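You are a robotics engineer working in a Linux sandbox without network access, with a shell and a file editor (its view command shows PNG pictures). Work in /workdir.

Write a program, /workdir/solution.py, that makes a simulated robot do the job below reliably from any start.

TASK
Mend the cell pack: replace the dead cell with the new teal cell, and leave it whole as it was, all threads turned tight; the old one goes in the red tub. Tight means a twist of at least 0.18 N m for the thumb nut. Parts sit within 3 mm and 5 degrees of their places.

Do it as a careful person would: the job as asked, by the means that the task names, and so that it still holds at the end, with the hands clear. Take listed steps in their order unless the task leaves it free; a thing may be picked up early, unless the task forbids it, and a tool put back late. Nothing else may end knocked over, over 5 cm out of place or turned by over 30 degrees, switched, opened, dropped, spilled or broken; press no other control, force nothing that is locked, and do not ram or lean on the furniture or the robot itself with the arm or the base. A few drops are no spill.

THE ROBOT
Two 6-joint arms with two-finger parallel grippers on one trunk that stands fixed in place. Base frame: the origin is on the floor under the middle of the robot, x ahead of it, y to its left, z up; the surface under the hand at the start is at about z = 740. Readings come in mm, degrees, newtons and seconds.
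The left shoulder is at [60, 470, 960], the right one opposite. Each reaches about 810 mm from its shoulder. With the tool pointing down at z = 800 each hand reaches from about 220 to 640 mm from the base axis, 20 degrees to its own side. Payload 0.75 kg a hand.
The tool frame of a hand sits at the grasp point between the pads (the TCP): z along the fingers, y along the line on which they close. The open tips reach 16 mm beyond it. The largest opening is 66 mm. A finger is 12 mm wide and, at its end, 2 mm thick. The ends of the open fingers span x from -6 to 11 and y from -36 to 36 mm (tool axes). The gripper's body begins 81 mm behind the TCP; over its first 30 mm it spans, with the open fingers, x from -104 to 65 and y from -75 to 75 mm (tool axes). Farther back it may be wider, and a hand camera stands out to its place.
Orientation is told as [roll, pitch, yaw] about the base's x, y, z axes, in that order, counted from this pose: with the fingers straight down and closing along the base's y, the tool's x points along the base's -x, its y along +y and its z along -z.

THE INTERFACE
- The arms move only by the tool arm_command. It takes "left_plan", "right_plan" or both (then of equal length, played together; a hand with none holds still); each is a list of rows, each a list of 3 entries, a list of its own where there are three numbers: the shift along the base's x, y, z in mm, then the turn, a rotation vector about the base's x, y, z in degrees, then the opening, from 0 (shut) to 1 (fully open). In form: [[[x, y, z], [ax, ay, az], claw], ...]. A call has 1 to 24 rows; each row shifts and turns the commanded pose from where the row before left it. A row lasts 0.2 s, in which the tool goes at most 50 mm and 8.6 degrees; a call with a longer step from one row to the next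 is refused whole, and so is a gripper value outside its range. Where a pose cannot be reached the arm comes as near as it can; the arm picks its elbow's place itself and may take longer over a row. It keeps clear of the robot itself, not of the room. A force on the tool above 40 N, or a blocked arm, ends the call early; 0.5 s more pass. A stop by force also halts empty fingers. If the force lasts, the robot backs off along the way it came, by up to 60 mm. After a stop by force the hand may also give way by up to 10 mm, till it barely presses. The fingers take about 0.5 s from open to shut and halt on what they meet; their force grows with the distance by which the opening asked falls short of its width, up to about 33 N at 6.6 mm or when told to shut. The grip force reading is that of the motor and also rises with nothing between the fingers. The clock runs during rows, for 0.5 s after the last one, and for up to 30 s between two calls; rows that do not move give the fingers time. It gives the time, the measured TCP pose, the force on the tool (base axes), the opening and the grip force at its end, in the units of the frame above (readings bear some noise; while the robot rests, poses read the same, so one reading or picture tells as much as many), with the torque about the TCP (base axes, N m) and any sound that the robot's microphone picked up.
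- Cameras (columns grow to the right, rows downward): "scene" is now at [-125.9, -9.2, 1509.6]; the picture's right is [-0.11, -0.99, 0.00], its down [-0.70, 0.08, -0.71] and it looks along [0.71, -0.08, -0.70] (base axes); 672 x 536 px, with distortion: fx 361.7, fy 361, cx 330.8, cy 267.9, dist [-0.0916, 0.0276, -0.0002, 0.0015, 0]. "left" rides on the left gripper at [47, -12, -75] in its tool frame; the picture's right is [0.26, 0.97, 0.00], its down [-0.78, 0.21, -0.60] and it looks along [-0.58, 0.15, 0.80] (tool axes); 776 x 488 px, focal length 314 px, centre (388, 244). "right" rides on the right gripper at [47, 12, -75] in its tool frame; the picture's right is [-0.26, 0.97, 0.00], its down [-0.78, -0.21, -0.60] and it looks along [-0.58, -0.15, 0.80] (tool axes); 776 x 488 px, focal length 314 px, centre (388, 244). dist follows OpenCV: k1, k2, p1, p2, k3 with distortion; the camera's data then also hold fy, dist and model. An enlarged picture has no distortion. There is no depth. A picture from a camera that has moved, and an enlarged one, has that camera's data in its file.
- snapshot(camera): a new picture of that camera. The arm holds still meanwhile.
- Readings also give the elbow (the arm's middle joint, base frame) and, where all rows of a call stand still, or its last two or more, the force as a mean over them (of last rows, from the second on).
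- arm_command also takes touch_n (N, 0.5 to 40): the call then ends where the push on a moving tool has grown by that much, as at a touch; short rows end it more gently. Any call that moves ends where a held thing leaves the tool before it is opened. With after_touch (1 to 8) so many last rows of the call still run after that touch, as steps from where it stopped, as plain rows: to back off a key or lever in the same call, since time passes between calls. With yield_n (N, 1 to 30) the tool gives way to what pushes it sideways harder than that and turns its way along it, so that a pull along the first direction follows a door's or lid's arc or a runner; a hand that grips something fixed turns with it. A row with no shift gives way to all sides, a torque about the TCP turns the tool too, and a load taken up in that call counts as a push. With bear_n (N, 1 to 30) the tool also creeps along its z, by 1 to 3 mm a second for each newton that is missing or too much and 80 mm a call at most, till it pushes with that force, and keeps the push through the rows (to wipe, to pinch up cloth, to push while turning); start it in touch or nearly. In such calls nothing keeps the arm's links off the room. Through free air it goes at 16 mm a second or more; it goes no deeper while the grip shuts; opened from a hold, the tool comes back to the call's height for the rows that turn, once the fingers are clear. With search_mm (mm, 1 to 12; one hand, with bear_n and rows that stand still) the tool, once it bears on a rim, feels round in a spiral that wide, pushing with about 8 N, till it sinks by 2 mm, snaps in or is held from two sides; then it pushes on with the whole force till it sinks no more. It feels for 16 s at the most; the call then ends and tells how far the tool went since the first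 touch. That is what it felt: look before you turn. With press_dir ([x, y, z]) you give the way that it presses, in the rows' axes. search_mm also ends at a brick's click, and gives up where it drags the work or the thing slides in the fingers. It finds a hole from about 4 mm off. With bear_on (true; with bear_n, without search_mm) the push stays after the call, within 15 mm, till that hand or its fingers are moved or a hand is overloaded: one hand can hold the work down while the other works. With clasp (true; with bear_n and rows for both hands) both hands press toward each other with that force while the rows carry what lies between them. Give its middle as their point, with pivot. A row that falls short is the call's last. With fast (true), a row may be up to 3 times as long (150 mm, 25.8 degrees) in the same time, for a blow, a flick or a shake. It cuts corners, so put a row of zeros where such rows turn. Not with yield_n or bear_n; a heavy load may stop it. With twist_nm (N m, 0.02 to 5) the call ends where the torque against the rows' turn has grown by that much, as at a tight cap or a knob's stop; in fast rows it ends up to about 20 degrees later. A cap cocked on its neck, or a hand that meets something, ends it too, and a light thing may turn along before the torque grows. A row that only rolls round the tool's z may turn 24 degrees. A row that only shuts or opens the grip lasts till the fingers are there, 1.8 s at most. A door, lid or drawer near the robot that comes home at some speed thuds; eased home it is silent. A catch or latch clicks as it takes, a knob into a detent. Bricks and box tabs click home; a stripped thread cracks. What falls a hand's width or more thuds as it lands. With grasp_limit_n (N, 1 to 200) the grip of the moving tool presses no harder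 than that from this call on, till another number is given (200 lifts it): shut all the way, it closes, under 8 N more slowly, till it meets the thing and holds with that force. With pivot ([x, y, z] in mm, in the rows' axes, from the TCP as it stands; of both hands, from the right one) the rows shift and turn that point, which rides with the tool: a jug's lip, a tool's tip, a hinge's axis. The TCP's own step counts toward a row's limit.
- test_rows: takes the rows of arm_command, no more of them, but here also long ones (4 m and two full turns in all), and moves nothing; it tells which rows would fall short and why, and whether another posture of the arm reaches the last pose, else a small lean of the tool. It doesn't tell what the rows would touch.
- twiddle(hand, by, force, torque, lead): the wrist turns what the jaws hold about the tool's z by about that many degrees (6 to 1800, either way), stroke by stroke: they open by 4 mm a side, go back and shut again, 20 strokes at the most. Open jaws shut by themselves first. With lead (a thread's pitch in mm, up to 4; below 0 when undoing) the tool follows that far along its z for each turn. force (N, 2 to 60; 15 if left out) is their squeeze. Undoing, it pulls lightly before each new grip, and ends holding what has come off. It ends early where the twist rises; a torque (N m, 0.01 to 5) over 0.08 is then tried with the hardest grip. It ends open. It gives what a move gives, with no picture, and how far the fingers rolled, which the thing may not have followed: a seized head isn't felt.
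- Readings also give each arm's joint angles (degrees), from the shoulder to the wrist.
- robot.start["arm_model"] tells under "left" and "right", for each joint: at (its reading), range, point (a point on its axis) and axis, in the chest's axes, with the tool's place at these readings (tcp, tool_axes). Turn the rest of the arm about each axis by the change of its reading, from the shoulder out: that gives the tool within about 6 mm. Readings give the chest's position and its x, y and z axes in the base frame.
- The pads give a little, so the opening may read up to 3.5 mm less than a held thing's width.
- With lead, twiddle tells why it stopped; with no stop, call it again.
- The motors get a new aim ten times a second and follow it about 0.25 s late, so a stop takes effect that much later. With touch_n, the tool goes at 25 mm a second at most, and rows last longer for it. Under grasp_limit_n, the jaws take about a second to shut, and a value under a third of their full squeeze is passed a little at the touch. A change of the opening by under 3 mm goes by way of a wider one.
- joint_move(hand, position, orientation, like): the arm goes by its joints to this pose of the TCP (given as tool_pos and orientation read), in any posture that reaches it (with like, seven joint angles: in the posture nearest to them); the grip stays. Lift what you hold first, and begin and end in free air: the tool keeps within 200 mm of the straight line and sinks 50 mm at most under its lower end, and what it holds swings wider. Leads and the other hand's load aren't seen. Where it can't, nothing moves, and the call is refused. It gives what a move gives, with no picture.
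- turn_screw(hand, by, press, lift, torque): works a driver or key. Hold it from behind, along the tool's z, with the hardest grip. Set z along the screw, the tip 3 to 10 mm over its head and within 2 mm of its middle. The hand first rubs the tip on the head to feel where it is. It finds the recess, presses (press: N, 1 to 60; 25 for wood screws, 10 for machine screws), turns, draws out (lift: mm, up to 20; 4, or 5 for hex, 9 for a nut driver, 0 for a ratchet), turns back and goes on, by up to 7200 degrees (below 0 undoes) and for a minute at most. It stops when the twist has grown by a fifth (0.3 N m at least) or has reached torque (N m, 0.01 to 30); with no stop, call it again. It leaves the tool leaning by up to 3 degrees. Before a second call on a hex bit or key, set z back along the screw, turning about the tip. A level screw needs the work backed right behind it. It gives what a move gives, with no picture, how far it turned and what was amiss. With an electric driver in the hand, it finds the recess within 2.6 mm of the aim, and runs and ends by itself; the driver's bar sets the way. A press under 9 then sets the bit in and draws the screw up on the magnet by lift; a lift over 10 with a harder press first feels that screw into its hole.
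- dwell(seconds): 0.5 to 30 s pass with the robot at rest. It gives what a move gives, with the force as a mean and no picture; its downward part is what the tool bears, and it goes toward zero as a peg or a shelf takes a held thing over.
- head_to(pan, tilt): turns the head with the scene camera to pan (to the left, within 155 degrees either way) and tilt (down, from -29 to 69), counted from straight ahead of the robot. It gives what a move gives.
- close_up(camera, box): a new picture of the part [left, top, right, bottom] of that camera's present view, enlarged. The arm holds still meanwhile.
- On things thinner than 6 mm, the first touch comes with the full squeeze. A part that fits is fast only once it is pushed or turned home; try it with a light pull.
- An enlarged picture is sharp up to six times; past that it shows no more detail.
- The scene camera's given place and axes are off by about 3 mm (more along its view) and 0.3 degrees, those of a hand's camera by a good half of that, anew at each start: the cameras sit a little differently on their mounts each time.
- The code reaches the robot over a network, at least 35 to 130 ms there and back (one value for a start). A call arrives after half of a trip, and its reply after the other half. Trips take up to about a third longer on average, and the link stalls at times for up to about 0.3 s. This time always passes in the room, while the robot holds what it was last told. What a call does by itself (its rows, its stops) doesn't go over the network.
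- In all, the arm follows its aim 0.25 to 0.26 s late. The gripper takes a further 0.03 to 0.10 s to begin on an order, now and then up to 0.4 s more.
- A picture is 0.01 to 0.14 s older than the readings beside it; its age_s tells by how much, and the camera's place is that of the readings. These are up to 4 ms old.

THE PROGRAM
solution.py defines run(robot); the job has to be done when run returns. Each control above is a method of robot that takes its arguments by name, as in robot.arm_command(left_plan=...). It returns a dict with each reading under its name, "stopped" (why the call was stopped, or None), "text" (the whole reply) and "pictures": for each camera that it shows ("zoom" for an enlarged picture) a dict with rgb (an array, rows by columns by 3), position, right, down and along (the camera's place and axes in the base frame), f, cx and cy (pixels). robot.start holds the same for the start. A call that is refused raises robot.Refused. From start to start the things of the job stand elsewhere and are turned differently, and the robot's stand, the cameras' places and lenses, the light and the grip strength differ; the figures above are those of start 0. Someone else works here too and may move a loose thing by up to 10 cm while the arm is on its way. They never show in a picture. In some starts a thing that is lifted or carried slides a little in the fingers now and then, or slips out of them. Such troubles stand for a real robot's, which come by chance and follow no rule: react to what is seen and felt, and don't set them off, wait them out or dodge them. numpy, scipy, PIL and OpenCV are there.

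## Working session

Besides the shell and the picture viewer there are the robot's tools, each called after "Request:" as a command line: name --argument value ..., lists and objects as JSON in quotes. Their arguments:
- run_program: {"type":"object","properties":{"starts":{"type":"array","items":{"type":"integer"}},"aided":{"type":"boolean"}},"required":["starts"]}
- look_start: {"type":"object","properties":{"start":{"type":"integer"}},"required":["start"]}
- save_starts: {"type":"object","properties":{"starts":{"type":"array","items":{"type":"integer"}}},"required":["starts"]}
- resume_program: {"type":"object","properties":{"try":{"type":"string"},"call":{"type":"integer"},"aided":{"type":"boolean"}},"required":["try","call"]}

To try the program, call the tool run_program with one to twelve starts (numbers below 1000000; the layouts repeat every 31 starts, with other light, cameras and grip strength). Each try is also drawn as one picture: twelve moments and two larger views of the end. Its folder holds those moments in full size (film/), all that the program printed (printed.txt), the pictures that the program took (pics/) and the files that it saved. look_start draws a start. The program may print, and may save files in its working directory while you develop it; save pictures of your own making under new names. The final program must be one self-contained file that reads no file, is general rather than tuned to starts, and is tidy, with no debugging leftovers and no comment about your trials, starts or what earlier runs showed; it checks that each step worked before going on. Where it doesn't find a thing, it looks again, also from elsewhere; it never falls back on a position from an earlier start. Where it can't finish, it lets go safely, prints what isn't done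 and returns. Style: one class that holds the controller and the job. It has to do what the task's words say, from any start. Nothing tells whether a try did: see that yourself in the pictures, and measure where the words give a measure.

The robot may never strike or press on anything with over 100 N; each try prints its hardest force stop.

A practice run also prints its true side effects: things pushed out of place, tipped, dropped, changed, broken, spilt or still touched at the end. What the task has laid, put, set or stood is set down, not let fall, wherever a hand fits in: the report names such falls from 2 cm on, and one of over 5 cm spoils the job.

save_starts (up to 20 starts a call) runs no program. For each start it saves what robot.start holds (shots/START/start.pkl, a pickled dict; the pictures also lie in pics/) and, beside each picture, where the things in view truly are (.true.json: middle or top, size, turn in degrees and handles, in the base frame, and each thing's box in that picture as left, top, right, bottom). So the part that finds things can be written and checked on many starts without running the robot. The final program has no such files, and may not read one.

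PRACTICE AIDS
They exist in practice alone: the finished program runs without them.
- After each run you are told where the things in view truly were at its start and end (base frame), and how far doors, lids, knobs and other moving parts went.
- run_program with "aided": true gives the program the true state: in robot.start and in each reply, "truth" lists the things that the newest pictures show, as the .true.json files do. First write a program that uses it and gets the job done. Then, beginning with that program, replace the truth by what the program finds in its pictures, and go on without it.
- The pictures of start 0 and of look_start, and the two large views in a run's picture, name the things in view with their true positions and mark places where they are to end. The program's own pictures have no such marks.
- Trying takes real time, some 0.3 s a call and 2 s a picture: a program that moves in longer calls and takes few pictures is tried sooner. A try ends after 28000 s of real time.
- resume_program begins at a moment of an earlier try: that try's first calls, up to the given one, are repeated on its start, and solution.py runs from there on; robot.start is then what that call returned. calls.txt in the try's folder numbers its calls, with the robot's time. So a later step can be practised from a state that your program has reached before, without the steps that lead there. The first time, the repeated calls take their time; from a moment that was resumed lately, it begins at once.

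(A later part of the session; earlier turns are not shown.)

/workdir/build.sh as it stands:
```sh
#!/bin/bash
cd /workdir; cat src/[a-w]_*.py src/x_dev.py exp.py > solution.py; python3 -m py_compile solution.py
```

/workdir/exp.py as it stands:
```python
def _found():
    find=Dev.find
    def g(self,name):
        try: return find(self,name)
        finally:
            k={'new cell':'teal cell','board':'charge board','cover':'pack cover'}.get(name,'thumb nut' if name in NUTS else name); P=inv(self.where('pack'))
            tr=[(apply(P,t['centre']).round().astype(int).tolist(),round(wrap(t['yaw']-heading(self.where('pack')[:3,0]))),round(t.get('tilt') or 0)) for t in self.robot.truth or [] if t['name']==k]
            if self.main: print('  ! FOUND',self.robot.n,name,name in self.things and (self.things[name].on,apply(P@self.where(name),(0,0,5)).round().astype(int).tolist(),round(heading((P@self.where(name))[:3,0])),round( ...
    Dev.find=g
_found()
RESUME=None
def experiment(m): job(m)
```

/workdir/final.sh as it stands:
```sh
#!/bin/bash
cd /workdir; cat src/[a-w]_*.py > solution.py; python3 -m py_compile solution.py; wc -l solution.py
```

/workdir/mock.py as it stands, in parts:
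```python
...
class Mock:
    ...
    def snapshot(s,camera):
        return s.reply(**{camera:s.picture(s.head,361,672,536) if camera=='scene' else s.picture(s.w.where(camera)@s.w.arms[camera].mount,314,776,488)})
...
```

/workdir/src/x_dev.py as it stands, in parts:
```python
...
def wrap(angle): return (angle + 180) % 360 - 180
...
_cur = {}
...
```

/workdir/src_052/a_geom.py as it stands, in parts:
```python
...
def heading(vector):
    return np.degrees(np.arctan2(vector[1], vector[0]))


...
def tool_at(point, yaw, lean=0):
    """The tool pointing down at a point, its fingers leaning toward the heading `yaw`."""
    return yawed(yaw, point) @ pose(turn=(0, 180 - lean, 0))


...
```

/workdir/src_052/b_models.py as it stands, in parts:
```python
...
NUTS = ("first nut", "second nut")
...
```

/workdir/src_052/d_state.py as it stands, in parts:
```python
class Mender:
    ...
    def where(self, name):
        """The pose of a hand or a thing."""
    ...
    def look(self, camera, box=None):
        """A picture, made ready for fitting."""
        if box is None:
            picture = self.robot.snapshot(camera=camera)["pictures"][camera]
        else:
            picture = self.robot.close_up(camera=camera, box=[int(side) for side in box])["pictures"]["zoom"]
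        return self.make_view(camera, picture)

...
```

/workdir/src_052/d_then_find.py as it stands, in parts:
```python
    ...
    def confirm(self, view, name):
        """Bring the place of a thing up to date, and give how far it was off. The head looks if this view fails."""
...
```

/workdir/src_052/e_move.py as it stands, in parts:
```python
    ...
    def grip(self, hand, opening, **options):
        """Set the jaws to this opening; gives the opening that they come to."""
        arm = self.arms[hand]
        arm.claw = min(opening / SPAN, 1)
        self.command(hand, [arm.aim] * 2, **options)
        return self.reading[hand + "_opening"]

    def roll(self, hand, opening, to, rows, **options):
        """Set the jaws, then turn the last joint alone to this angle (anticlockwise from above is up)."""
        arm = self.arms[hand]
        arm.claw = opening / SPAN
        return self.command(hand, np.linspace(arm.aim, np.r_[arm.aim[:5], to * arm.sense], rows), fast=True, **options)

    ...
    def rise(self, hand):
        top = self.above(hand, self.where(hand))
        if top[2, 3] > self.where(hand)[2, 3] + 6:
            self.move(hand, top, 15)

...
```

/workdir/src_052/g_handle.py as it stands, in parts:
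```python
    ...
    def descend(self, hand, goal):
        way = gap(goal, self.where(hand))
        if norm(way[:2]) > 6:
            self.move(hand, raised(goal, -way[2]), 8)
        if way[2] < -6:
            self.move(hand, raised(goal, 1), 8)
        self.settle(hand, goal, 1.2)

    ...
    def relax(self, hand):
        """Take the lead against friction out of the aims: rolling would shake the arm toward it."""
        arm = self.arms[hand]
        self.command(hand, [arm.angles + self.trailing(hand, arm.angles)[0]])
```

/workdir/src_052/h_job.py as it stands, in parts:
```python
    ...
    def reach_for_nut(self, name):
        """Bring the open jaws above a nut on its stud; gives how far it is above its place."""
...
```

```bash
cd /workdir && cp exp.py exp_full.py && cat > exp_measure.py <<'E'
def experiment(m):
    h=m.main; arm=m.arms[h]; out=_cur['out']
    def tr(name):
        m.robot.snapshot(camera=h); T=m.robot.truth; p=m.where(name)[:3,3]
        base=[t for t in T if t['name']=='cell pack base'][0]
        nut=[t for t in T if t['name']=='thumb nut' and norm(np.array(t['centre'])[:2]-p[:2])<40][0]
        return nut['yaw']-base['yaw']
    for name in NUTS:
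        m.reach_for_nut(name); m.roll(h,40,60,12)
        goal = m.where("pack") @ tool_at(m.places[name][:3, 3] + (0, 0, 21), heading(-(inv(m.where("pack")) @ m.where(h))[:3, 0]))
        m.descend(h,goal); m.relax(h); free=[]
        for a in range(57,-1,-3): m.roll(h,40,a,2); free.append(m.reading[h+'_moment'][2])
        n0=tr(name); m.grip(h,0); m.roll(h,0,75,12); n1=wrap(tr(name)-n0); j1=arm.angles[5]*arm.sense; rows=[]
        for a in range(72,-4,-3):
            m.roll(h,0,a,2); rows.append((arm.angles[5]*arm.sense,m.reading[h+'_moment'][2]-np.mean(free)))
        n2=wrap(tr(name)-n0); rows=np.array(rows); rows[:,0]+=n2-rows[-1,0]
        use=rows[:,0]<35; k=np.polyfit(*rows[use].T,1)
        print(name,'free %.2f+-%.2f'%(np.mean(free),np.std(free)),'undone',n1,'back to',n2,'twist at the angle left: %.2f, slope %.4f'%(k[1],k[0]),'at>50: %.2f'%rows[rows[:,0]>50,1].mean(),rows[-8:,1].round(2),file=out)
        m.relax(h); m.grip(h,44); m.rise(h); m.confirm(m.look(h),'pack')
E
(echo "RESUME=('054_start1028',428)"; cat exp_measure.py) > exp.py; ./build.sh; ls runs/054_start1028/state_428.pkl runs/054_start1038/state_470.pkl runs/054_start1052/state_446.pkl
```

```text
runs/054_start1028/state_428.pkl
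runs/054_start1038/state_470.pkl
runs/054_start1052/state_446.pkl
```

Request:
resume_program --try "054_start1028" --call 428 --aided true

```text
start 1028: the program ran to its end; ended at 1101 s after 125 calls; force stops 0; side effects: none; picture: runs/055_start1028/film.png
truly, at the start (base frame, mm): cell pack base middle [475.0, 215.0, 794.0], turned -106.0 degrees; teal cell middle [494.0, 278.0, 785.0], turned -106.0 degrees; teal cell middle [486.0, 253.0, 785.0], turned -106.0 degrees; teal cell middle [479.0, 228.0, 785.0], turned -106.0 degrees; teal cell middle [639.0, 115.0, 772.0], turned 174.0 degrees; teal cell middle [464.0, 178.0, 785.0], turned -106.0 degrees; teal cell middle [457.0, 153.0, 785.0], turned -106.0 degrees; cell spacer middle [475.0, 215.0, 805.0], turned -106.0 degrees; charge board middle [475.0, 216.0, 823.0], turned -106.0 degrees; pack cover middle [475.0, 215.0, 832.0], turned -106.0 degrees; thumb nut middle [502.0, 308.0, 844.0], turned -106.0 degrees; thumb nut middle [449.0, 123.0, 844.0], turned -106.0 degrees; dead cell middle [472.0, 203.0, 785.0], turned -106.0 degrees; red tub top [432.0, -28.0, 744.0], turned -90.0 degrees; reject tub middle [432.0, -28.0, 757.0], turned -90.0 degrees; cell holder middle [587.0, -28.0, 750.0], turned -90.0 degrees
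truly, at the end (base frame, mm): cell pack base middle [478.0, 216.0, 794.0], turned -107.0 degrees; teal cell middle [497.0, 278.0, 785.0], turned -108.0 degrees; teal cell middle [489.0, 253.0, 785.0], turned -108.0 degrees; teal cell middle [481.0, 228.0, 785.0], turned -108.0 degrees; teal cell middle [474.0, 204.0, 785.0], turned -137.0 degrees; teal cell middle [466.0, 179.0, 785.0], turned -108.0 degrees; teal cell middle [458.0, 154.0, 785.0], turned -108.0 degrees; cell spacer middle [477.0, 216.0, 805.0], turned -107.0 degrees; charge board middle [478.0, 216.0, 823.0], turned -107.0 degrees; pack cover middle [478.0, 216.0, 832.0], turned -107.0 degrees; thumb nut middle [506.0, 308.0, 844.0], turned 163.0 degrees; thumb nut middle [449.0, 124.0, 844.0], turned 131.0 degrees; dead cell middle [446.0, -47.0, 753.0], turned 77.0 degrees; red tub top [432.0, -28.0, 744.0], turned -90.0 degrees; reject tub middle [432.0, -28.0, 757.0], turned -90.0 degrees; cell holder middle [587.0, -28.0, 750.0], turned -90.0 degrees
first nut free 0.01+-0.03 undone 74.0 back to 1.0 twist at the angle left: 0.38, slope -0.0082 at>50: 0.07 [0.19 0.27 0.2  0.32 0.28 0.39 0.4  0.26]
second nut free 0.05+-0.02 undone 59.0 back to -9.0 twist at the angle left: 0.46, slope -0.0085 at>50: 0.08 [0.38 0.35 0.36 0.42 0.5  0.49 0.55 0.53]
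```

```bash
cd /workdir && (echo "RESUME=('054_start1038',470)"; cat exp_measure.py) > exp.py; ./build.sh
```

```text
(no output)
```

Request:
resume_program --try "054_start1038" --call 470 --aided true

```text
start 1038: the program ran to its end; ended at 1153 s after 137 calls; force stops 0; side effects: none; picture: runs/056_start1038/film.png
truly, at the start (base frame, mm): cell pack base middle [453.0, 52.0, 794.0], turned -89.0 degrees; teal cell middle [451.0, 117.0, 785.0], turned -89.0 degrees; teal cell middle [452.0, 91.0, 785.0], turned -89.0 degrees; teal cell middle [452.0, 65.0, 785.0], turned -89.0 degrees; teal cell middle [565.0, -54.0, 772.0], turned 152.0 degrees; teal cell middle [454.0, 13.0, 785.0], turned -89.0 degrees; teal cell middle [454.0, -13.0, 785.0], turned -89.0 degrees; cell spacer middle [453.0, 52.0, 805.0], turned -89.0 degrees; charge board middle [452.0, 52.0, 823.0], turned -89.0 degrees; pack cover middle [453.0, 52.0, 832.0], turned -89.0 degrees; thumb nut middle [451.0, 148.0, 844.0], turned -89.0 degrees; thumb nut middle [455.0, -44.0, 844.0], turned -89.0 degrees; dead cell middle [453.0, 39.0, 785.0], turned -89.0 degrees; red tub top [382.0, -228.0, 744.0], turned -90.0 degrees; reject tub middle [382.0, -228.0, 757.0], turned -90.0 degrees; cell holder middle [537.0, -228.0, 750.0], turned -90.0 degrees
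truly, at the end (base frame, mm): cell pack base middle [384.0, 150.0, 794.0], turned -89.0 degrees; teal cell middle [383.0, 215.0, 785.0], turned -89.0 degrees; teal cell middle [384.0, 189.0, 785.0], turned -89.0 degrees; teal cell middle [384.0, 163.0, 785.0], turned -89.0 degrees; teal cell middle [385.0, 137.0, 785.0], turned 160.0 degrees; teal cell middle [385.0, 111.0, 785.0], turned -89.0 degrees; teal cell middle [386.0, 85.0, 785.0], turned -89.0 degrees; cell spacer middle [385.0, 149.0, 805.0], turned -89.0 degrees; charge board middle [384.0, 150.0, 823.0], turned -89.0 degrees; pack cover middle [384.0, 150.0, 832.0], turned -89.0 degrees; thumb nut middle [383.0, 246.0, 844.0], turned 158.0 degrees; thumb nut middle [386.0, 54.0, 844.0], turned -136.0 degrees; dead cell middle [387.0, -235.0, 753.0], turned -165.0 degrees; red tub top [382.0, -228.0, 744.0], turned -90.0 degrees; reject tub middle [382.0, -228.0, 757.0], turned -90.0 degrees; cell holder middle [537.0, -228.0, 750.0], turned -90.0 degrees
first nut free 0.04+-0.02 undone 64.0 back to -2.0 twist at the angle left: 0.55, slope -0.0086 at>50: 0.09 [0.36 0.45 0.44 0.43 0.51 0.53 0.55 0.56]
second nut free 0.01+-0.03 undone 74.0 back to 7.0 twist at the angle left: 0.33, slope -0.0045 at>50: 0.07 [0.16 0.28 0.22 0.28 0.32 0.28 0.27 0.25]
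```

```bash
cd /workdir && grep -l -i crack runs/*/log.txt runs/*/printed.txt | head; grep -E "aim|free" runs/045_start406/log.txt | cut -c1-100 | tail -30; cat > exp_over.py <<'E'
def experiment(m):
    h=m.main; arm=m.arms[h]; out=_cur['out']
    def tr(name):
        m.robot.snapshot(camera=h); T=m.robot.truth; p=m.where(name)[:3,3]
        base=[t for t in T if t['name']=='cell pack base'][0]
        nut=[t for t in T if t['name']=='thumb nut' and norm(np.array(t['centre'])[:2]-p[:2])<40][0]
        return np.array([base['yaw'],nut['yaw']-base['yaw']])
    for name in NUTS[:1]:
        m.reach_for_nut(name); m.roll(h,40,0,12)
        goal = m.where("pack") @ tool_at(m.places[name][:3, 3] + (0, 0, 21), heading(-(inv(m.where("pack")) @ m.where(h))[:3, 0]))
        m.descend(h,goal); m.relax(h); n0=tr(name); m.grip(h,0)
        for a in range(-8,-121,-8):
            m.roll(h,0,a,3); z=m.reading[h+'_moment'][2]; t=wrap(tr(name)-n0); print(a,z,t,end='; ',file=out)
            if abs(t[0])>12: break
        m.relax(h); m.grip(h,44); m.rise(h)
E
```

```text
 aim 28 J6 27.6 Mz 0.073 pack -1.0 nut-pack -7.0 grip 33.2
 aim 30 J6 28.8 Mz 0.131 pack -1.0 nut-pack -7.0 grip 33.0
 aim 32 J6 30.8 Mz 0.258 pack -1.0 nut-pack -8.0 grip 33.1
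 aim 34 J6 33.1 Mz 0.173 pack -1.0 nut-pack -9.0 grip 32.6
 aim 36 J6 35.1 Mz 0.125 pack -1.0 nut-pack -9.0 grip 33.3
 aim 38 J6 37.3 Mz 0.096 pack -1.0 nut-pack -9.0 grip 32.8
 aim 40 J6 38.9 Mz 0.200 pack -1.0 nut-pack -9.0 grip 33.1
 aim 42 J6 41.2 Mz 0.155 pack -2.0 nut-pack -9.0 grip 33.1
second nut free (same way) -0.003 (-80.0, -116.0)
 aim 2 J6 1.2 Mz 0.153 pack 0.0 nut-pack 0.0 grip 33.5
 aim 4 J6 3.1 Mz 0.156 pack 0.0 nut-pack -1.0 grip 32.8
 aim 6 J6 4.7 Mz 0.240 pack 0.0 nut-pack -1.0 grip 32.8
 aim 8 J6 7.2 Mz 0.205 pack 0.0 nut-pack -2.0 grip 32.6
 aim 10 J6 8.7 Mz 0.271 pack 0.0 nut-pack -3.0 grip 33.5
 aim 12 J6 11.3 Mz 0.223 pack 0.0 nut-pack -4.0 grip 33.6
 aim 14 J6 13.0 Mz 0.278 pack 0.0 nut-pack -5.0 grip 32.9
 aim 16 J6 15.0 Mz 0.280 pack 0.0 nut-pack -7.0 grip 33.2
 aim 18 J6 16.8 Mz 0.265 pack 0.0 nut-pack -8.0 grip 32.9
 aim 20 J6 19.1 Mz 0.265 pack 0.0 nut-pack -9.0 grip 33.0
 aim 22 J6 20.7 Mz 0.290 pack 0.0 nut-pack -9.0 grip 33.3
 aim 24 J6 23.2 Mz 0.246 pack 0.0 nut-pack -10.0 grip 32.6
 aim 26 J6 24.8 Mz 0.290 pack 0.0 nut-pack -11.0 grip 32.8
 aim 28 J6 27.0 Mz 0.268 pack 0.0 nut-pack -12.0 grip 32.6
 aim 30 J6 28.9 Mz 0.268 pack 0.0 nut-pack -13.0 grip 33.1
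 aim 32 J6 31.5 Mz 0.183 pack 0.0 nut-pack -13.0 grip 33.1
 aim 34 J6 32.9 Mz 0.238 pack 0.0 nut-pack -13.0 grip 33.1
 aim 36 J6 35.1 Mz 0.198 pack 0.0 nut-pack -14.0 grip 32.7
 aim 38 J6 37.1 Mz 0.221 pack 0.0 nut-pack -14.0 grip 32.9
 aim 40 J6 38.9 Mz 0.255 pack 0.0 nut-pack -14.0 grip 32.7
 aim 42 J6 40.8 Mz 0.256 pack 0.0 nut-pack -14.0 grip 32.5
```

```bash
cd /workdir && python3 - <<'E'
import glob,re
for f in sorted(glob.glob('runs/044*/log.txt')+glob.glob('runs/054*/log.txt')+glob.glob('runs/032*/log.txt')):
    s=open(f).read(); out=[]
    for part in re.split(r'MARK ',s):
        if 'tighten' in part.split('\n')[0]:
            r=re.findall(r'roll \d+ \[.*?\] J6 (\S+) Mz (\S+) o (\S+)',part)
            st=[(int(a),float(b)) for a,b,o in r if float(o)<30]
            full=[x for x in st if x[0]<-155]
            out.append('%d full; '%len(full)+' '.join('%d:%.2f'%(164-a,b) for a,b in st if a>=-155))
    g=re.findall(r'seize \d+ \S+ (\S+)',s)
    print(f.split('/')[1],'%.0f'%(sum(map(float,g))/max(len(g),1)),' | '.join(out))
E
```

```text
032_start200 33 6 full; 217:-0.21 12:-0.39 | 6 full; 276:-0.25 5:-0.39
032_start201 33 
032_start202 33 6 full; 218:-0.18 20:-0.24 | 6 full; 236:-0.23 9:-0.20
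032_start203 33 6 full; 282:-0.22 17:-0.36 | 6 full; 231:-0.20 13:-0.22
032_start204 33 
032_start205 33 
032_start206 33 
032_start207 33 6 full; 281:-0.23 7:-0.43
032_start208 33 
032_start209 32 
032_start210 33 
032_start211 33 
044_start400 33 6 full; 231:-0.16 38:-0.34 | 6 full; 210:-0.26 21:-0.30
044_start401 32 6 full; 269:-0.17 29:-0.31 | 6 full; 216:-0.18 18:-0.24
044_start402 33 6 full; 219:-0.19 27:-0.31 | 6 full; 267:-0.24 20:-0.40
044_start403 33 6 full; 212:-0.23 34:-0.33 | 6 full; 276:-0.20 17:-0.32
044_start404 33 6 full; 225:-0.26 18:-0.39 | 6 full; 207:-0.18 16:-0.35
044_start405 33 6 full; 224:-0.21 36:-0.41 | 6 full; 299:-0.25 11:-0.36
044_start406 33 6 full; 229:-0.14 24:-0.13 | 6 full; 230:-0.20 16:-0.15
044_start407 33 6 full; 230:-0.25 38:-0.29 | 6 full; 222:-0.19 20:-0.38
044_start408 33 6 full; 213:-0.10 33:-0.24 | 6 full; 270:-0.25 28:-0.38
044_start409 33 6 full; 231:-0.32 25:-0.25 | 6 full; 220:-0.24 19:-0.34
044_start410 33 6 full; 277:-0.19 29:-0.35 | 6 full; 213:-0.28 6:-0.33
044_start411 33 6 full; 224:-0.27 16:-0.34 | 6 full; 249:-0.20 16:-0.29
054_start1021 33 6 full; 275:-0.17 18:-0.31 | 6 full; 216:-0.22 7:-0.36
054_start1025 33 6 full; 271:-0.26 10:-0.39 | 6 full; 233:-0.28 26:-0.34
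054_start1026 33 6 full; 214:-0.26 8:-0.35 | 6 full; 240:-0.24 7:-0.34
054_start1027 33 6 full; 292:-0.28 21:-0.30 | 6 full; 273:-0.21 14:-0.25
054_start1028 33 6 full; 216:-0.15 30:-0.31 | 6 full; 243:-0.17 28:-0.33
054_start1029 33 6 full; 218:-0.24 10:-0.27 | 6 full; 225:-0.24 27:-0.36
054_start1030 33 6 full; 256:-0.30 8:-0.36 | 6 full; 236:-0.32 4:-0.44
054_start1031 33 6 full; 232:-0.20 18:-0.27 | 6 full; 269:-0.16 21:-0.35
054_start1038 33 6 full; 273:-0.20 6:-0.43 | 6 full; 222:-0.23 26:-0.37
054_start1041 33 6 full; 233:-0.29 18:-0.34 | 6 full; 287:-0.28 23:-0.33
054_start1044 33 6 full; 233:-0.27 26:-0.25 | 6 full; 274:-0.23 9:-0.37
054_start1052 33 6 full; 230:-0.25 29:-0.26 | 6 full; 270:-0.20 16:-0.22
```

```bash
cd /workdir && cp exp_full.py exp.py && ./final.sh && md5sum solution.py final_052.py && python3 -c "
import random; random.seed(5)
L=[2,3,4,5,6,7,8,9,10,11,18,12]; print([31*random.randrange(100,32000)+l for l in L])
L=[13,14,15,16,17,19,20,29,21,1,0,18]; print([31*random.randrange(100,32000)+l for l in L])"
```

```text
1829 solution.py
caed0a0c222a124c6d82299856ab076f  solution.py
caed0a0c222a124c6d82299856ab076f  final_052.py
[635843, 262573, 756590, 367293, 810842, 704451, 960450, 857903, 754674, 665426, 940000, 541520]
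[32563, 856730, 476082, 791322, 961358, 256079, 662335, 55798, 918241, 162410, 118079, 380760]
```

Request:
run_program --starts '[635843,262573,756590,367293,810842,704451,960450,857903,754674,665426,940000,541520]'

```text
start 635843: the program ran to its end; ended at 938 s after 452 calls; force stops 0; side effects: none; picture: runs/057_start635843/film.png
truly, at the start (base frame, mm): cell pack base middle [491.0, 87.0, 794.0], turned -110.0 degrees; teal cell middle [514.0, 148.0, 785.0], turned -110.0 degrees; teal cell middle [505.0, 124.0, 785.0], turned -110.0 degrees; teal cell middle [496.0, 100.0, 785.0], turned -110.0 degrees; teal cell middle [570.0, -81.0, 781.0], turned -5.0 degrees; teal cell middle [478.0, 51.0, 785.0], turned -110.0 degrees; teal cell middle [468.0, 26.0, 785.0], turned -110.0 degrees; cell spacer middle [491.0, 87.0, 805.0], turned -110.0 degrees; charge board middle [491.0, 88.0, 823.0], turned -110.0 degrees; pack cover middle [491.0, 87.0, 832.0], turned -110.0 degrees; thumb nut middle [525.0, 177.0, 844.0], turned -110.0 degrees; thumb nut middle [458.0, -3.0, 844.0], turned -110.0 degrees; dead cell middle [487.0, 75.0, 785.0], turned -110.0 degrees; red tub top [382.0, -128.0, 744.0], turned -90.0 degrees; reject tub middle [382.0, -128.0, 757.0], turned -90.0 degrees; cell holder middle [576.0, -135.0, 750.0], turned -91.0 degrees
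truly, at the end (base frame, mm): cell pack base middle [493.0, 88.0, 794.0], turned -110.0 degrees; teal cell middle [515.0, 149.0, 785.0], turned -110.0 degrees; teal cell middle [506.0, 125.0, 785.0], turned -110.0 degrees; teal cell middle [498.0, 100.0, 785.0], turned -110.0 degrees; teal cell middle [489.0, 76.0, 785.0], turned -16.0 degrees; teal cell middle [480.0, 51.0, 785.0], turned -110.0 degrees; teal cell middle [472.0, 27.0, 785.0], turned -110.0 degrees; cell spacer middle [493.0, 88.0, 805.0], turned -110.0 degrees; charge board middle [493.0, 88.0, 823.0], turned -110.0 degrees; pack cover middle [493.0, 87.0, 832.0], turned -110.0 degrees; thumb nut middle [526.0, 178.0, 844.0], turned -14.0 degrees; thumb nut middle [461.0, -2.0, 844.0], turned -179.0 degrees; dead cell middle [372.0, -149.0, 753.0], turned 169.0 degrees; red tub top [382.0, -128.0, 744.0], turned -90.0 degrees; turbine casing middle [362.0, 525.0, 762.0], turned 180.0 degrees; spacer ring middle [337.0, 632.0, 760.0], turned -90.0 degrees
The pack is mended.

start 262573: the program ran to its end; ended at 953 s after 481 calls; force stops 0; side effects: none; picture: runs/057_start262573/film.png
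truly, at the start (base frame, mm): cell pack base middle [499.0, 178.0, 794.0], turned -79.0 degrees; teal cell middle [487.0, 242.0, 785.0], turned -79.0 degrees; teal cell middle [491.0, 217.0, 785.0], turned -79.0 degrees; teal cell middle [496.0, 191.0, 785.0], turned -79.0 degrees; teal cell middle [596.0, 43.0, 772.0], turned -41.0 degrees; teal cell middle [506.0, 140.0, 785.0], turned -79.0 degrees; teal cell middle [511.0, 115.0, 785.0], turned -79.0 degrees; cell spacer middle [499.0, 178.0, 805.0], turned -79.0 degrees; charge board middle [498.0, 178.0, 823.0], turned -79.0 degrees; pack cover middle [499.0, 178.0, 832.0], turned -79.0 degrees; thumb nut middle [481.0, 273.0, 844.0], turned -79.0 degrees; thumb nut middle [516.0, 84.0, 844.0], turned -79.0 degrees; dead cell middle [501.0, 166.0, 785.0], turned -79.0 degrees; red tub top [382.0, -128.0, 744.0], turned -90.0 degrees; reject tub middle [382.0, -128.0, 757.0], turned -90.0 degrees; cell holder middle [537.0, -128.0, 750.0], turned -90.0 degrees
truly, at the end (base frame, mm): cell pack base middle [499.0, 178.0, 794.0], turned -79.0 degrees; teal cell middle [487.0, 242.0, 785.0], turned -79.0 degrees; teal cell middle [492.0, 217.0, 785.0], turned -79.0 degrees; teal cell middle [496.0, 191.0, 785.0], turned -79.0 degrees; teal cell middle [502.0, 166.0, 785.0], turned -179.0 degrees; teal cell middle [507.0, 140.0, 785.0], turned -79.0 degrees; teal cell middle [512.0, 115.0, 785.0], turned -79.0 degrees; cell spacer middle [499.0, 179.0, 805.0], turned -79.0 degrees; charge board middle [499.0, 178.0, 823.0], turned -79.0 degrees; pack cover middle [499.0, 178.0, 832.0], turned -79.0 degrees; thumb nut middle [480.0, 273.0, 844.0], turned -82.0 degrees; thumb nut middle [518.0, 84.0, 844.0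], turned 107.0 degrees; dead cell middle [374.0, -150.0, 753.0], turned -11.0 degrees; red tub top [382.0, -128.0, 744.0], turned -90.0 degrees; turbine casing middle [362.0, 525.0, 762.0], turned 180.0 degrees; spacer ring middle [337.0, 632.0, 760.0], turned -90.0 degrees
The pack is mended.

start 756590: the program ran to its end; ended at 885 s after 446 calls; force stops 0; side effects: none; picture: runs/057_start756590/film.png
truly, at the start (base frame, mm): cell pack base middle [401.0, 121.0, 794.0], turned -56.0 degrees; teal cell middle [365.0, 175.0, 785.0], turned -56.0 degrees; teal cell middle [379.0, 153.0, 785.0], turned -56.0 degrees; teal cell middle [394.0, 131.0, 785.0], turned -56.0 degrees; teal cell middle [397.0, -44.0, 772.0], turned -13.0 degrees; teal cell middle [423.0, 88.0, 785.0], turned -56.0 degrees; teal cell middle [437.0, 67.0, 785.0], turned -56.0 degrees; cell spacer middle [401.0, 121.0, 805.0], turned -56.0 degrees; charge board middle [400.0, 120.0, 823.0], turned -56.0 degrees; pack cover middle [401.0, 121.0, 832.0], turned -56.0 degrees; thumb nut middle [347.0, 200.0, 844.0], turned -56.0 degrees; thumb nut middle [454.0, 41.0, 844.0], turned -56.0 degrees; dead cell middle [408.0, 110.0, 785.0], turned -56.0 degrees; red tub top [382.0, -228.0, 744.0], turned -90.0 degrees; reject tub middle [382.0, -228.0, 757.0], turned -90.0 degrees; cell holder middle [537.0, -228.0, 750.0], turned -90.0 degrees
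truly, at the end (base frame, mm): cell pack base middle [403.0, 122.0, 794.0], turned -56.0 degrees; teal cell middle [366.0, 175.0, 785.0], turned -56.0 degrees; teal cell middle [381.0, 154.0, 785.0], turned -56.0 degrees; teal cell middle [395.0, 133.0, 785.0], turned -56.0 degrees; teal cell middle [410.0, 111.0, 785.0], turned -17.0 degrees; teal cell middle [425.0, 90.0, 785.0], turned -56.0 degrees; teal cell middle [440.0, 68.0, 785.0], turned -56.0 degrees; cell spacer middle [403.0, 122.0, 805.0], turned -56.0 degrees; charge board middle [403.0, 122.0, 823.0], turned -56.0 degrees; pack cover middle [403.0, 122.0, 832.0], turned -56.0 degrees; thumb nut middle [348.0, 201.0, 844.0], turned -63.0 degrees; thumb nut middle [457.0, 43.0, 844.0], turned -136.0 degrees; dead cell middle [377.0, -222.0, 753.0], turned 13.0 degrees; red tub top [382.0, -228.0, 744.0], turned -90.0 degrees; spacer ring middle [337.0, 532.0, 760.0], turned -90.0 degrees; spacer ring middle [395.0, 532.0, 760.0], turned -90.0 degrees
The pack is mended.

start 367293: the program ran to its end; ended at 974 s after 456 calls; force stops 0; side effects: none; picture: runs/057_start367293/film.png
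truly, at the start (base frame, mm): cell pack base middle [475.0, 215.0, 794.0], turned -106.0 degrees; teal cell middle [494.0, 278.0, 785.0], turned -106.0 degrees; teal cell middle [486.0, 253.0, 785.0], turned -106.0 degrees; teal cell middle [479.0, 228.0, 785.0], turned -106.0 degrees; teal cell middle [639.0, 115.0, 772.0], turned 174.0 degrees; teal cell middle [464.0, 178.0, 785.0], turned -106.0 degrees; teal cell middle [457.0, 153.0, 785.0], turned -106.0 degrees; cell spacer middle [475.0, 215.0, 805.0], turned -106.0 degrees; charge board middle [475.0, 216.0, 823.0], turned -106.0 degrees; pack cover middle [475.0, 215.0, 832.0], turned -106.0 degrees; thumb nut middle [502.0, 308.0, 844.0], turned -106.0 degrees; thumb nut middle [449.0, 123.0, 844.0], turned -106.0 degrees; dead cell middle [472.0, 203.0, 785.0], turned -106.0 degrees; red tub top [432.0, -28.0, 744.0], turned -90.0 degrees; reject tub middle [432.0, -28.0, 757.0], turned -90.0 degrees; cell holder middle [587.0, -28.0, 750.0], turned -90.0 degrees
truly, at the end (base frame, mm): cell pack base middle [473.0, 216.0, 794.0], turned -105.0 degrees; teal cell middle [490.0, 279.0, 785.0], turned -105.0 degrees; teal cell middle [483.0, 254.0, 785.0], turned -105.0 degrees; teal cell middle [477.0, 229.0, 785.0], turned -105.0 degrees; teal cell middle [470.0, 203.0, 785.0], turned -165.0 degrees; teal cell middle [463.0, 179.0, 785.0], turned -105.0 degrees; teal cell middle [457.0, 154.0, 785.0], turned -105.0 degrees; cell spacer middle [473.0, 216.0, 805.0], turned -105.0 degrees; charge board middle [473.0, 216.0, 823.0], turned -105.0 degrees; pack cover middle [474.0, 216.0, 832.0], turned -105.0 degrees; thumb nut middle [498.0, 309.0, 844.0], turned 147.0 degrees; thumb nut middle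 [448.0, 123.0, 844.0], turned 123.0 degrees; dead cell middle [445.0, -46.0, 753.0], turned 76.0 degrees; red tub top [432.0, -28.0, 744.0], turned -90.0 degrees; turbine casing middle [412.0, 625.0, 762.0], turned 180.0 degrees; spacer ring middle [387.0, 732.0, 760.0], turned -90.0 degrees
the board is not where it was; trying again
The pack is mended.

start 810842: the program ran to its end; ended at 922 s after 464 calls; force stops 0; side effects: none; picture: runs/057_start810842/film.png
truly, at the start (base frame, mm): cell pack base middle [427.0, 100.0, 794.0], turned -79.0 degrees; teal cell middle [414.0, 164.0, 785.0], turned -79.0 degrees; teal cell middle [419.0, 139.0, 785.0], turned -79.0 degrees; teal cell middle [424.0, 113.0, 785.0], turned -79.0 degrees; teal cell middle [572.0, -11.0, 772.0], turned 123.0 degrees; teal cell middle [434.0, 62.0, 785.0], turned -79.0 degrees; teal cell middle [440.0, 37.0, 785.0], turned -79.0 degrees; cell spacer middle [427.0, 100.0, 805.0], turned -79.0 degrees; charge board middle [426.0, 100.0, 823.0], turned -79.0 degrees; pack cover middle [427.0, 100.0, 832.0], turned -79.0 degrees; thumb nut middle [408.0, 195.0, 844.0], turned -79.0 degrees; thumb nut middle [446.0, 6.0, 844.0], turned -79.0 degrees; dead cell middle [429.0, 88.0, 785.0], turned -79.0 degrees; red tub top [382.0, -128.0, 744.0], turned -90.0 degrees; reject tub middle [382.0, -128.0, 757.0], turned -90.0 degrees; cell holder middle [537.0, -128.0, 750.0], turned -90.0 degrees
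truly, at the end (base frame, mm): cell pack base middle [427.0, 100.0, 794.0], turned -78.0 degrees; teal cell middle [414.0, 163.0, 785.0], turned -79.0 degrees; teal cell middle [419.0, 138.0, 785.0], turned -79.0 degrees; teal cell middle [425.0, 113.0, 785.0], turned -79.0 degrees; teal cell middle [430.0, 87.0, 785.0], turned -134.0 degrees; teal cell middle [435.0, 62.0, 785.0], turned -78.0 degrees; teal cell middle [440.0, 36.0, 785.0], turned -78.0 degrees; cell spacer middle [427.0, 100.0, 805.0], turned -78.0 degrees; charge board middle [427.0, 99.0, 823.0], turned -79.0 degrees; pack cover middle [427.0, 100.0, 832.0], turned -79.0 degrees; thumb nut middle [408.0, 194.0, 844.0], turned 163.0 degrees; thumb nut middle [446.0, 6.0, 844.0], turned -133.0 degrees; dead cell middle [373.0, -148.0, 753.0], turned 168.0 degrees; red tub top [382.0, -128.0, 744.0], turned -90.0 degrees; turbine casing middle [362.0, 525.0, 762.0], turned -180.0 degrees; spacer ring middle [337.0, 632.0, 760.0], turned -90.0 degrees
the board is not where it was; trying again
The pack is mended.

start 704451: the program ran to its end; ended at 1029 s after 481 calls; force stops 0; side effects: none; picture: runs/057_start704451/film.png
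truly, at the start (base frame, mm): cell pack base middle [401.0, 105.0, 794.0], turned -102.0 degrees; teal cell middle [414.0, 169.0, 785.0], turned -102.0 degrees; teal cell middle [409.0, 143.0, 785.0], turned -102.0 degrees; teal cell middle [404.0, 118.0, 785.0], turned -102.0 degrees; teal cell middle [484.0, -93.0, 772.0], turned -130.0 degrees; teal cell middle [393.0, 67.0, 785.0], turned -102.0 degrees; teal cell middle [388.0, 42.0, 785.0], turned -102.0 degrees; cell spacer middle [401.0, 105.0, 805.0], turned -102.0 degrees; charge board middle [401.0, 105.0, 823.0], turned -102.0 degrees; pack cover middle [401.0, 105.0, 832.0], turned -102.0 degrees; thumb nut middle [420.0, 199.0, 844.0], turned -102.0 degrees; thumb nut middle [382.0, 11.0, 844.0], turned -102.0 degrees; dead cell middle [398.0, 93.0, 785.0], turned -102.0 degrees; red tub top [382.0, -228.0, 744.0], turned -90.0 degrees; reject tub middle [382.0, -228.0, 757.0], turned -90.0 degrees; turbine casing middle [362.0, 425.0, 762.0], turned 180.0 degrees
truly, at the end (base frame, mm): cell pack base middle [402.0, 105.0, 794.0], turned -101.0 degrees; teal cell middle [415.0, 169.0, 785.0], turned -101.0 degrees; teal cell middle [410.0, 143.0, 785.0], turned -101.0 degrees; teal cell middle [405.0, 118.0, 785.0], turned -101.0 degrees; teal cell middle [400.0, 93.0, 785.0], turned -131.0 degrees; teal cell middle [395.0, 67.0, 785.0], turned -101.0 degrees; teal cell middle [390.0, 42.0, 785.0], turned -101.0 degrees; cell spacer middle [403.0, 106.0, 805.0], turned -101.0 degrees; charge board middle [402.0, 105.0, 823.0], turned -101.0 degrees; pack cover middle [403.0, 105.0, 832.0], turned -101.0 degrees; thumb nut middle [421.0, 200.0, 844.0], turned 85.0 degrees; thumb nut middle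 [384.0, 11.0, 844.0], turned 104.0 degrees; dead cell middle [390.0, -232.0, 753.0], turned 23.0 degrees; red tub top [382.0, -228.0, 744.0], turned -90.0 degrees; spacer ring middle [337.0, 532.0, 760.0], turned -90.0 degrees; spacer ring middle [395.0, 532.0, 760.0], turned -90.0 degrees
the cover is not where it was; trying again
The pack is mended.

start 960450: the program ran to its end; ended at 973 s after 487 calls; force stops 0; side effects: none; picture: runs/057_start960450/film.png
truly, at the start (base frame, mm): cell pack base middle [497.0, 155.0, 794.0], turned -76.0 degrees; teal cell middle [481.0, 218.0, 785.0], turned -76.0 degrees; teal cell middle [487.0, 193.0, 785.0], turned -76.0 degrees; teal cell middle [494.0, 168.0, 785.0], turned -76.0 degrees; teal cell middle [593.0, -54.0, 772.0], turned -11.0 degrees; teal cell middle [506.0, 118.0, 785.0], turned -76.0 degrees; teal cell middle [513.0, 92.0, 785.0], turned -76.0 degrees; cell spacer middle [497.0, 155.0, 805.0], turned -76.0 degrees; charge board middle [496.0, 155.0, 823.0], turned -76.0 degrees; pack cover middle [497.0, 155.0, 832.0], turned -76.0 degrees; thumb nut middle [473.0, 248.0, 844.0], turned -76.0 degrees; thumb nut middle [520.0, 62.0, 844.0], turned -76.0 degrees; dead cell middle [500.0, 143.0, 785.0], turned -76.0 degrees; red tub top [382.0, -78.0, 744.0], turned -90.0 degrees; reject tub middle [382.0, -78.0, 757.0], turned -90.0 degrees; cell holder middle [537.0, -78.0, 750.0], turned -90.0 degrees
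truly, at the end (base frame, mm): cell pack base middle [497.0, 157.0, 794.0], turned -75.0 degrees; teal cell middle [480.0, 220.0, 785.0], turned -75.0 degrees; teal cell middle [487.0, 194.0, 785.0], turned -75.0 degrees; teal cell middle [494.0, 169.0, 785.0], turned -75.0 degrees; teal cell middle [500.0, 144.0, 785.0], turned 5.0 degrees; teal cell middle [507.0, 119.0, 785.0], turned -75.0 degrees; teal cell middle [514.0, 94.0, 785.0], turned -75.0 degrees; cell spacer middle [497.0, 157.0, 805.0], turned -75.0 degrees; charge board middle [496.0, 157.0, 823.0], turned -75.0 degrees; pack cover middle [497.0, 157.0, 832.0], turned -75.0 degrees; thumb nut middle [472.0, 249.0, 844.0], turned -126.0 degrees; thumb nut middle [522.0, 64.0, 844.0], turned 178.0 degrees; dead cell middle [373.0, -98.0, 753.0], turned 170.0 degrees; red tub top [382.0, -78.0, 744.0], turned -90.0 degrees; turbine casing middle [362.0, 575.0, 762.0], turned 180.0 degrees; spacer ring middle [337.0, 682.0, 760.0], turned -90.0 degrees
the second nut is not where it was; trying again
The pack is mended.

start 857903: the program ran to its end; ended at 906 s after 458 calls; force stops 0; side effects: none; picture: runs/057_start857903/film.png
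truly, at the start (base frame, mm): cell pack base middle [496.0, 202.0, 794.0], turned -43.0 degrees; teal cell middle [449.0, 246.0, 785.0], turned -43.0 degrees; teal cell middle [468.0, 229.0, 785.0], turned -43.0 degrees; teal cell middle [487.0, 211.0, 785.0], turned -43.0 degrees; teal cell middle [529.0, 8.0, 772.0], turned -175.0 degrees; teal cell middle [525.0, 176.0, 785.0], turned -43.0 degrees; teal cell middle [544.0, 158.0, 785.0], turned -43.0 degrees; cell spacer middle [496.0, 202.0, 805.0], turned -43.0 degrees; charge board middle [496.0, 202.0, 823.0], turned -43.0 degrees; pack cover middle [496.0, 202.0, 832.0], turned -43.0 degrees; thumb nut middle [426.0, 267.0, 844.0], turned -43.0 degrees; thumb nut middle [567.0, 137.0, 844.0], turned -43.0 degrees; dead cell middle [506.0, 193.0, 785.0], turned -43.0 degrees; red tub top [382.0, -128.0, 744.0], turned -90.0 degrees; reject tub middle [382.0, -128.0, 757.0], turned -90.0 degrees; cell holder middle [537.0, -128.0, 750.0], turned -90.0 degrees
truly, at the end (base frame, mm): cell pack base middle [497.0, 202.0, 794.0], turned -43.0 degrees; teal cell middle [449.0, 246.0, 785.0], turned -43.0 degrees; teal cell middle [468.0, 229.0, 785.0], turned -42.0 degrees; teal cell middle [487.0, 211.0, 785.0], turned -42.0 degrees; teal cell middle [506.0, 193.0, 785.0], turned 99.0 degrees; teal cell middle [526.0, 176.0, 785.0], turned -42.0 degrees; teal cell middle [545.0, 158.0, 785.0], turned -42.0 degrees; cell spacer middle [497.0, 202.0, 805.0], turned -43.0 degrees; charge board middle [497.0, 201.0, 823.0], turned -43.0 degrees; pack cover middle [497.0, 202.0, 832.0], turned -43.0 degrees; thumb nut middle [426.0, 267.0, 844.0], turned -86.0 degrees; thumb nut middle [568.0, 137.0, 844.0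], turned -134.0 degrees; dead cell middle [383.0, -152.0, 753.0], turned -2.0 degrees; red tub top [382.0, -128.0, 744.0], turned -90.0 degrees; turbine casing middle [362.0, 525.0, 762.0], turned 180.0 degrees; spacer ring middle [337.0, 632.0, 760.0], turned -90.0 degrees
The pack is mended.

start 754674: the program ran to its end; ended at 1043 s after 512 calls; force stops 0; side effects: none; picture: runs/057_start754674/film.png
truly, at the start (base frame, mm): cell pack base middle [549.0, 216.0, 794.0], turned -122.0 degrees; teal cell middle [584.0, 271.0, 785.0], turned -122.0 degrees; teal cell middle [570.0, 249.0, 785.0], turned -122.0 degrees; teal cell middle [556.0, 227.0, 785.0], turned -122.0 degrees; teal cell middle [558.0, 29.0, 772.0], turned -151.0 degrees; teal cell middle [529.0, 183.0, 785.0], turned -122.0 degrees; teal cell middle [515.0, 161.0, 785.0], turned -122.0 degrees; cell spacer middle [549.0, 216.0, 805.0], turned -122.0 degrees; charge board middle [549.0, 216.0, 823.0], turned -122.0 degrees; pack cover middle [549.0, 216.0, 832.0], turned -122.0 degrees; thumb nut middle [600.0, 297.0, 844.0], turned -122.0 degrees; thumb nut middle [499.0, 135.0, 844.0], turned -122.0 degrees; dead cell middle [543.0, 205.0, 785.0], turned -122.0 degrees; red tub top [432.0, -128.0, 744.0], turned -90.0 degrees; reject tub middle [432.0, -128.0, 757.0], turned -90.0 degrees; turbine casing middle [412.0, 525.0, 762.0], turned 180.0 degrees
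truly, at the end (base frame, mm): cell pack base middle [552.0, 215.0, 794.0], turned -122.0 degrees; teal cell middle [587.0, 269.0, 785.0], turned -122.0 degrees; teal cell middle [573.0, 247.0, 785.0], turned -122.0 degrees; teal cell middle [559.0, 226.0, 785.0], turned -122.0 degrees; teal cell middle [545.0, 203.0, 785.0], turned -140.0 degrees; teal cell middle [531.0, 182.0, 785.0], turned -122.0 degrees; teal cell middle [517.0, 160.0, 785.0], turned -122.0 degrees; cell spacer middle [552.0, 215.0, 805.0], turned -123.0 degrees; charge board middle [551.0, 215.0, 823.0], turned -122.0 degrees; pack cover middle [552.0, 215.0, 832.0], turned -122.0 degrees; thumb nut middle [603.0, 296.0, 844.0], turned 126.0 degrees; thumb nut middle [500.0, 134.0, 844.0], turned 65.0 degrees; dead cell middle [447.0, -151.0, 753.0], turned -169.0 degrees; red tub top [432.0, -128.0, 744.0], turned -90.0 degrees; spacer ring middle [387.0, 632.0, 760.0], turned -90.0 degrees; turbine casing middle [412.0, 525.0, 762.0], turned 180.0 degrees
The pack is mended.

start 665426: the program ran to its end; ended at 870 s after 427 calls; force stops 0; side effects: none; picture: runs/057_start665426/film.png
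truly, at the start (base frame, mm): cell pack base middle [434.0, 95.0, 794.0], turned -131.0 degrees; teal cell middle [477.0, 144.0, 785.0], turned -131.0 degrees; teal cell middle [460.0, 125.0, 785.0], turned -131.0 degrees; teal cell middle [443.0, 105.0, 785.0], turned -131.0 degrees; teal cell middle [530.0, -115.0, 772.0], turned 168.0 degrees; teal cell middle [408.0, 66.0, 785.0], turned -131.0 degrees; teal cell middle [391.0, 47.0, 785.0], turned -131.0 degrees; cell spacer middle [434.0, 95.0, 805.0], turned -131.0 degrees; charge board middle [434.0, 96.0, 823.0], turned -131.0 degrees; pack cover middle [434.0, 95.0, 832.0], turned -131.0 degrees; thumb nut middle [497.0, 167.0, 844.0], turned -131.0 degrees; thumb nut middle [370.0, 23.0, 844.0], turned -131.0 degrees; dead cell middle [425.0, 86.0, 785.0], turned -131.0 degrees; red tub top [399.0, -161.0, 744.0], turned -110.0 degrees; turbine casing middle [362.0, 425.0, 762.0], turned -180.0 degrees; reject tub middle [399.0, -161.0, 757.0], turned -110.0 degrees
truly, at the end (base frame, mm): cell pack base middle [433.0, 99.0, 794.0], turned -131.0 degrees; teal cell middle [476.0, 147.0, 785.0], turned -131.0 degrees; teal cell middle [459.0, 128.0, 785.0], turned -131.0 degrees; teal cell middle [442.0, 108.0, 785.0], turned -131.0 degrees; teal cell middle [425.0, 89.0, 785.0], turned 171.0 degrees; teal cell middle [408.0, 69.0, 785.0], turned -131.0 degrees; teal cell middle [391.0, 50.0, 785.0], turned -131.0 degrees; cell spacer middle [433.0, 99.0, 805.0], turned -131.0 degrees; charge board middle [433.0, 99.0, 823.0], turned -131.0 degrees; pack cover middle [433.0, 99.0, 832.0], turned -131.0 degrees; thumb nut middle [496.0, 171.0, 844.0], turned 95.0 degrees; thumb nut middle [370.0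, 26.0, 844.0], turned 114.0 degrees; dead cell middle [412.0, -179.0, 753.0], turned 17.0 degrees; red tub top [399.0, -161.0, 744.0], turned -110.0 degrees; spacer ring middle [337.0, 532.0, 760.0], turned -90.0 degrees; spacer ring middle [395.0, 532.0, 760.0], turned -90.0 degrees
The pack is mended.

start 940000: the program ran to its end; ended at 1031 s after 500 calls; force stops 0; side effects: none; picture: runs/057_start940000/film.png
truly, at the start (base frame, mm): cell pack base middle [560.0, 164.0, 794.0], turned -124.0 degrees; teal cell middle [596.0, 217.0, 785.0], turned -124.0 degrees; teal cell middle [582.0, 196.0, 785.0], turned -124.0 degrees; teal cell middle [567.0, 174.0, 785.0], turned -124.0 degrees; teal cell middle [694.0, -73.0, 772.0], turned -179.0 degrees; teal cell middle [538.0, 131.0, 785.0], turned -124.0 degrees; teal cell middle [523.0, 110.0, 785.0], turned -124.0 degrees; cell spacer middle [560.0, 164.0, 805.0], turned -124.0 degrees; charge board middle [559.0, 164.0, 823.0], turned -124.0 degrees; pack cover middle [560.0, 164.0, 832.0], turned -124.0 degrees; thumb nut middle [613.0, 243.0, 844.0], turned -124.0 degrees; thumb nut middle [506.0, 84.0, 844.0], turned -124.0 degrees; dead cell middle [552.0, 153.0, 785.0], turned -124.0 degrees; red tub top [510.0, -36.0, 744.0], turned 10.0 degrees; turbine casing middle [462.0, 475.0, 762.0], turned 180.0 degrees; spacer ring middle [437.0, 582.0, 760.0], turned -90.0 degrees
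truly, at the end (base frame, mm): cell pack base middle [558.0, 165.0, 794.0], turned -123.0 degrees; teal cell middle [594.0, 219.0, 785.0], turned -123.0 degrees; teal cell middle [580.0, 197.0, 785.0], turned -123.0 degrees; teal cell middle [565.0, 176.0, 785.0], turned -123.0 degrees; teal cell middle [551.0, 154.0, 785.0], turned 67.0 degrees; teal cell middle [537.0, 132.0, 785.0], turned -124.0 degrees; teal cell middle [522.0, 111.0, 785.0], turned -123.0 degrees; cell spacer middle [559.0, 165.0, 805.0], turned -123.0 degrees; charge board middle [558.0, 165.0, 823.0], turned -123.0 degrees; pack cover middle [559.0, 164.0, 832.0], turned -123.0 degrees; thumb nut middle [611.0, 245.0, 844.0], turned 17.0 degrees; thumb nut middle [505.0, 85.0, 844.0], turned 146.0 degrees; dead cell middle [538.0, -48.0, 753.0], turned 71.0 degrees; red tub top [510.0, -36.0, 744.0], turned 10.0 degrees; spacer ring middle [437.0, 582.0, 760.0], turned -90.0 degrees; turbine casing middle [462.0, 475.0, 762.0], turned 180.0 degrees
The pack is mended.

start 541520: the program ran to its end; ended at 857 s after 410 calls; force stops 0; side effects: none; picture: runs/057_start541520/film.png
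truly, at the start (base frame, mm): cell pack base middle [465.0, 239.0, 794.0], turned -99.0 degrees; teal cell middle [475.0, 304.0, 785.0], turned -99.0 degrees; teal cell middle [471.0, 278.0, 785.0], turned -99.0 degrees; teal cell middle [467.0, 252.0, 785.0], turned -99.0 degrees; teal cell middle [575.0, 134.0, 772.0], turned 104.0 degrees; teal cell middle [458.0, 201.0, 785.0], turned -99.0 degrees; teal cell middle [454.0, 175.0, 785.0], turned -99.0 degrees; cell spacer middle [465.0, 239.0, 805.0], turned -99.0 degrees; charge board middle [464.0, 239.0, 823.0], turned -99.0 degrees; pack cover middle [465.0, 239.0, 832.0], turned -99.0 degrees; thumb nut middle [480.0, 334.0, 844.0], turned -99.0 degrees; thumb nut middle [449.0, 145.0, 844.0], turned -99.0 degrees; dead cell middle [463.0, 227.0, 785.0], turned -99.0 degrees; red tub top [432.0, -78.0, 744.0], turned -90.0 degrees; reject tub middle [432.0, -78.0, 757.0], turned -90.0 degrees; cell holder middle [587.0, -78.0, 750.0], turned -90.0 degrees
truly, at the end (base frame, mm): cell pack base middle [465.0, 240.0, 794.0], turned -102.0 degrees; teal cell middle [478.0, 303.0, 785.0], turned -102.0 degrees; teal cell middle [473.0, 278.0, 785.0], turned -102.0 degrees; teal cell middle [467.0, 252.0, 785.0], turned -102.0 degrees; teal cell middle [462.0, 227.0, 785.0], turned -45.0 degrees; teal cell middle [457.0, 202.0, 785.0], turned -102.0 degrees; teal cell middle [451.0, 176.0, 785.0], turned -102.0 degrees; cell spacer middle [465.0, 240.0, 805.0], turned -102.0 degrees; charge board middle [465.0, 240.0, 823.0], turned -102.0 degrees; pack cover middle [465.0, 240.0, 832.0], turned -102.0 degrees; thumb nut middle [484.0, 334.0, 844.0], turned 169.0 degrees; thumb nut middle [445.0,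 146.0, 844.0], turned 115.0 degrees; dead cell middle [426.0, -102.0, 753.0], turned 176.0 degrees; red tub top [432.0, -78.0, 744.0], turned -90.0 degrees; turbine casing middle [412.0, 575.0, 762.0], turned -180.0 degrees; spacer ring middle [387.0, 682.0, 760.0], turned -90.0 degrees
The pack is mended.
```

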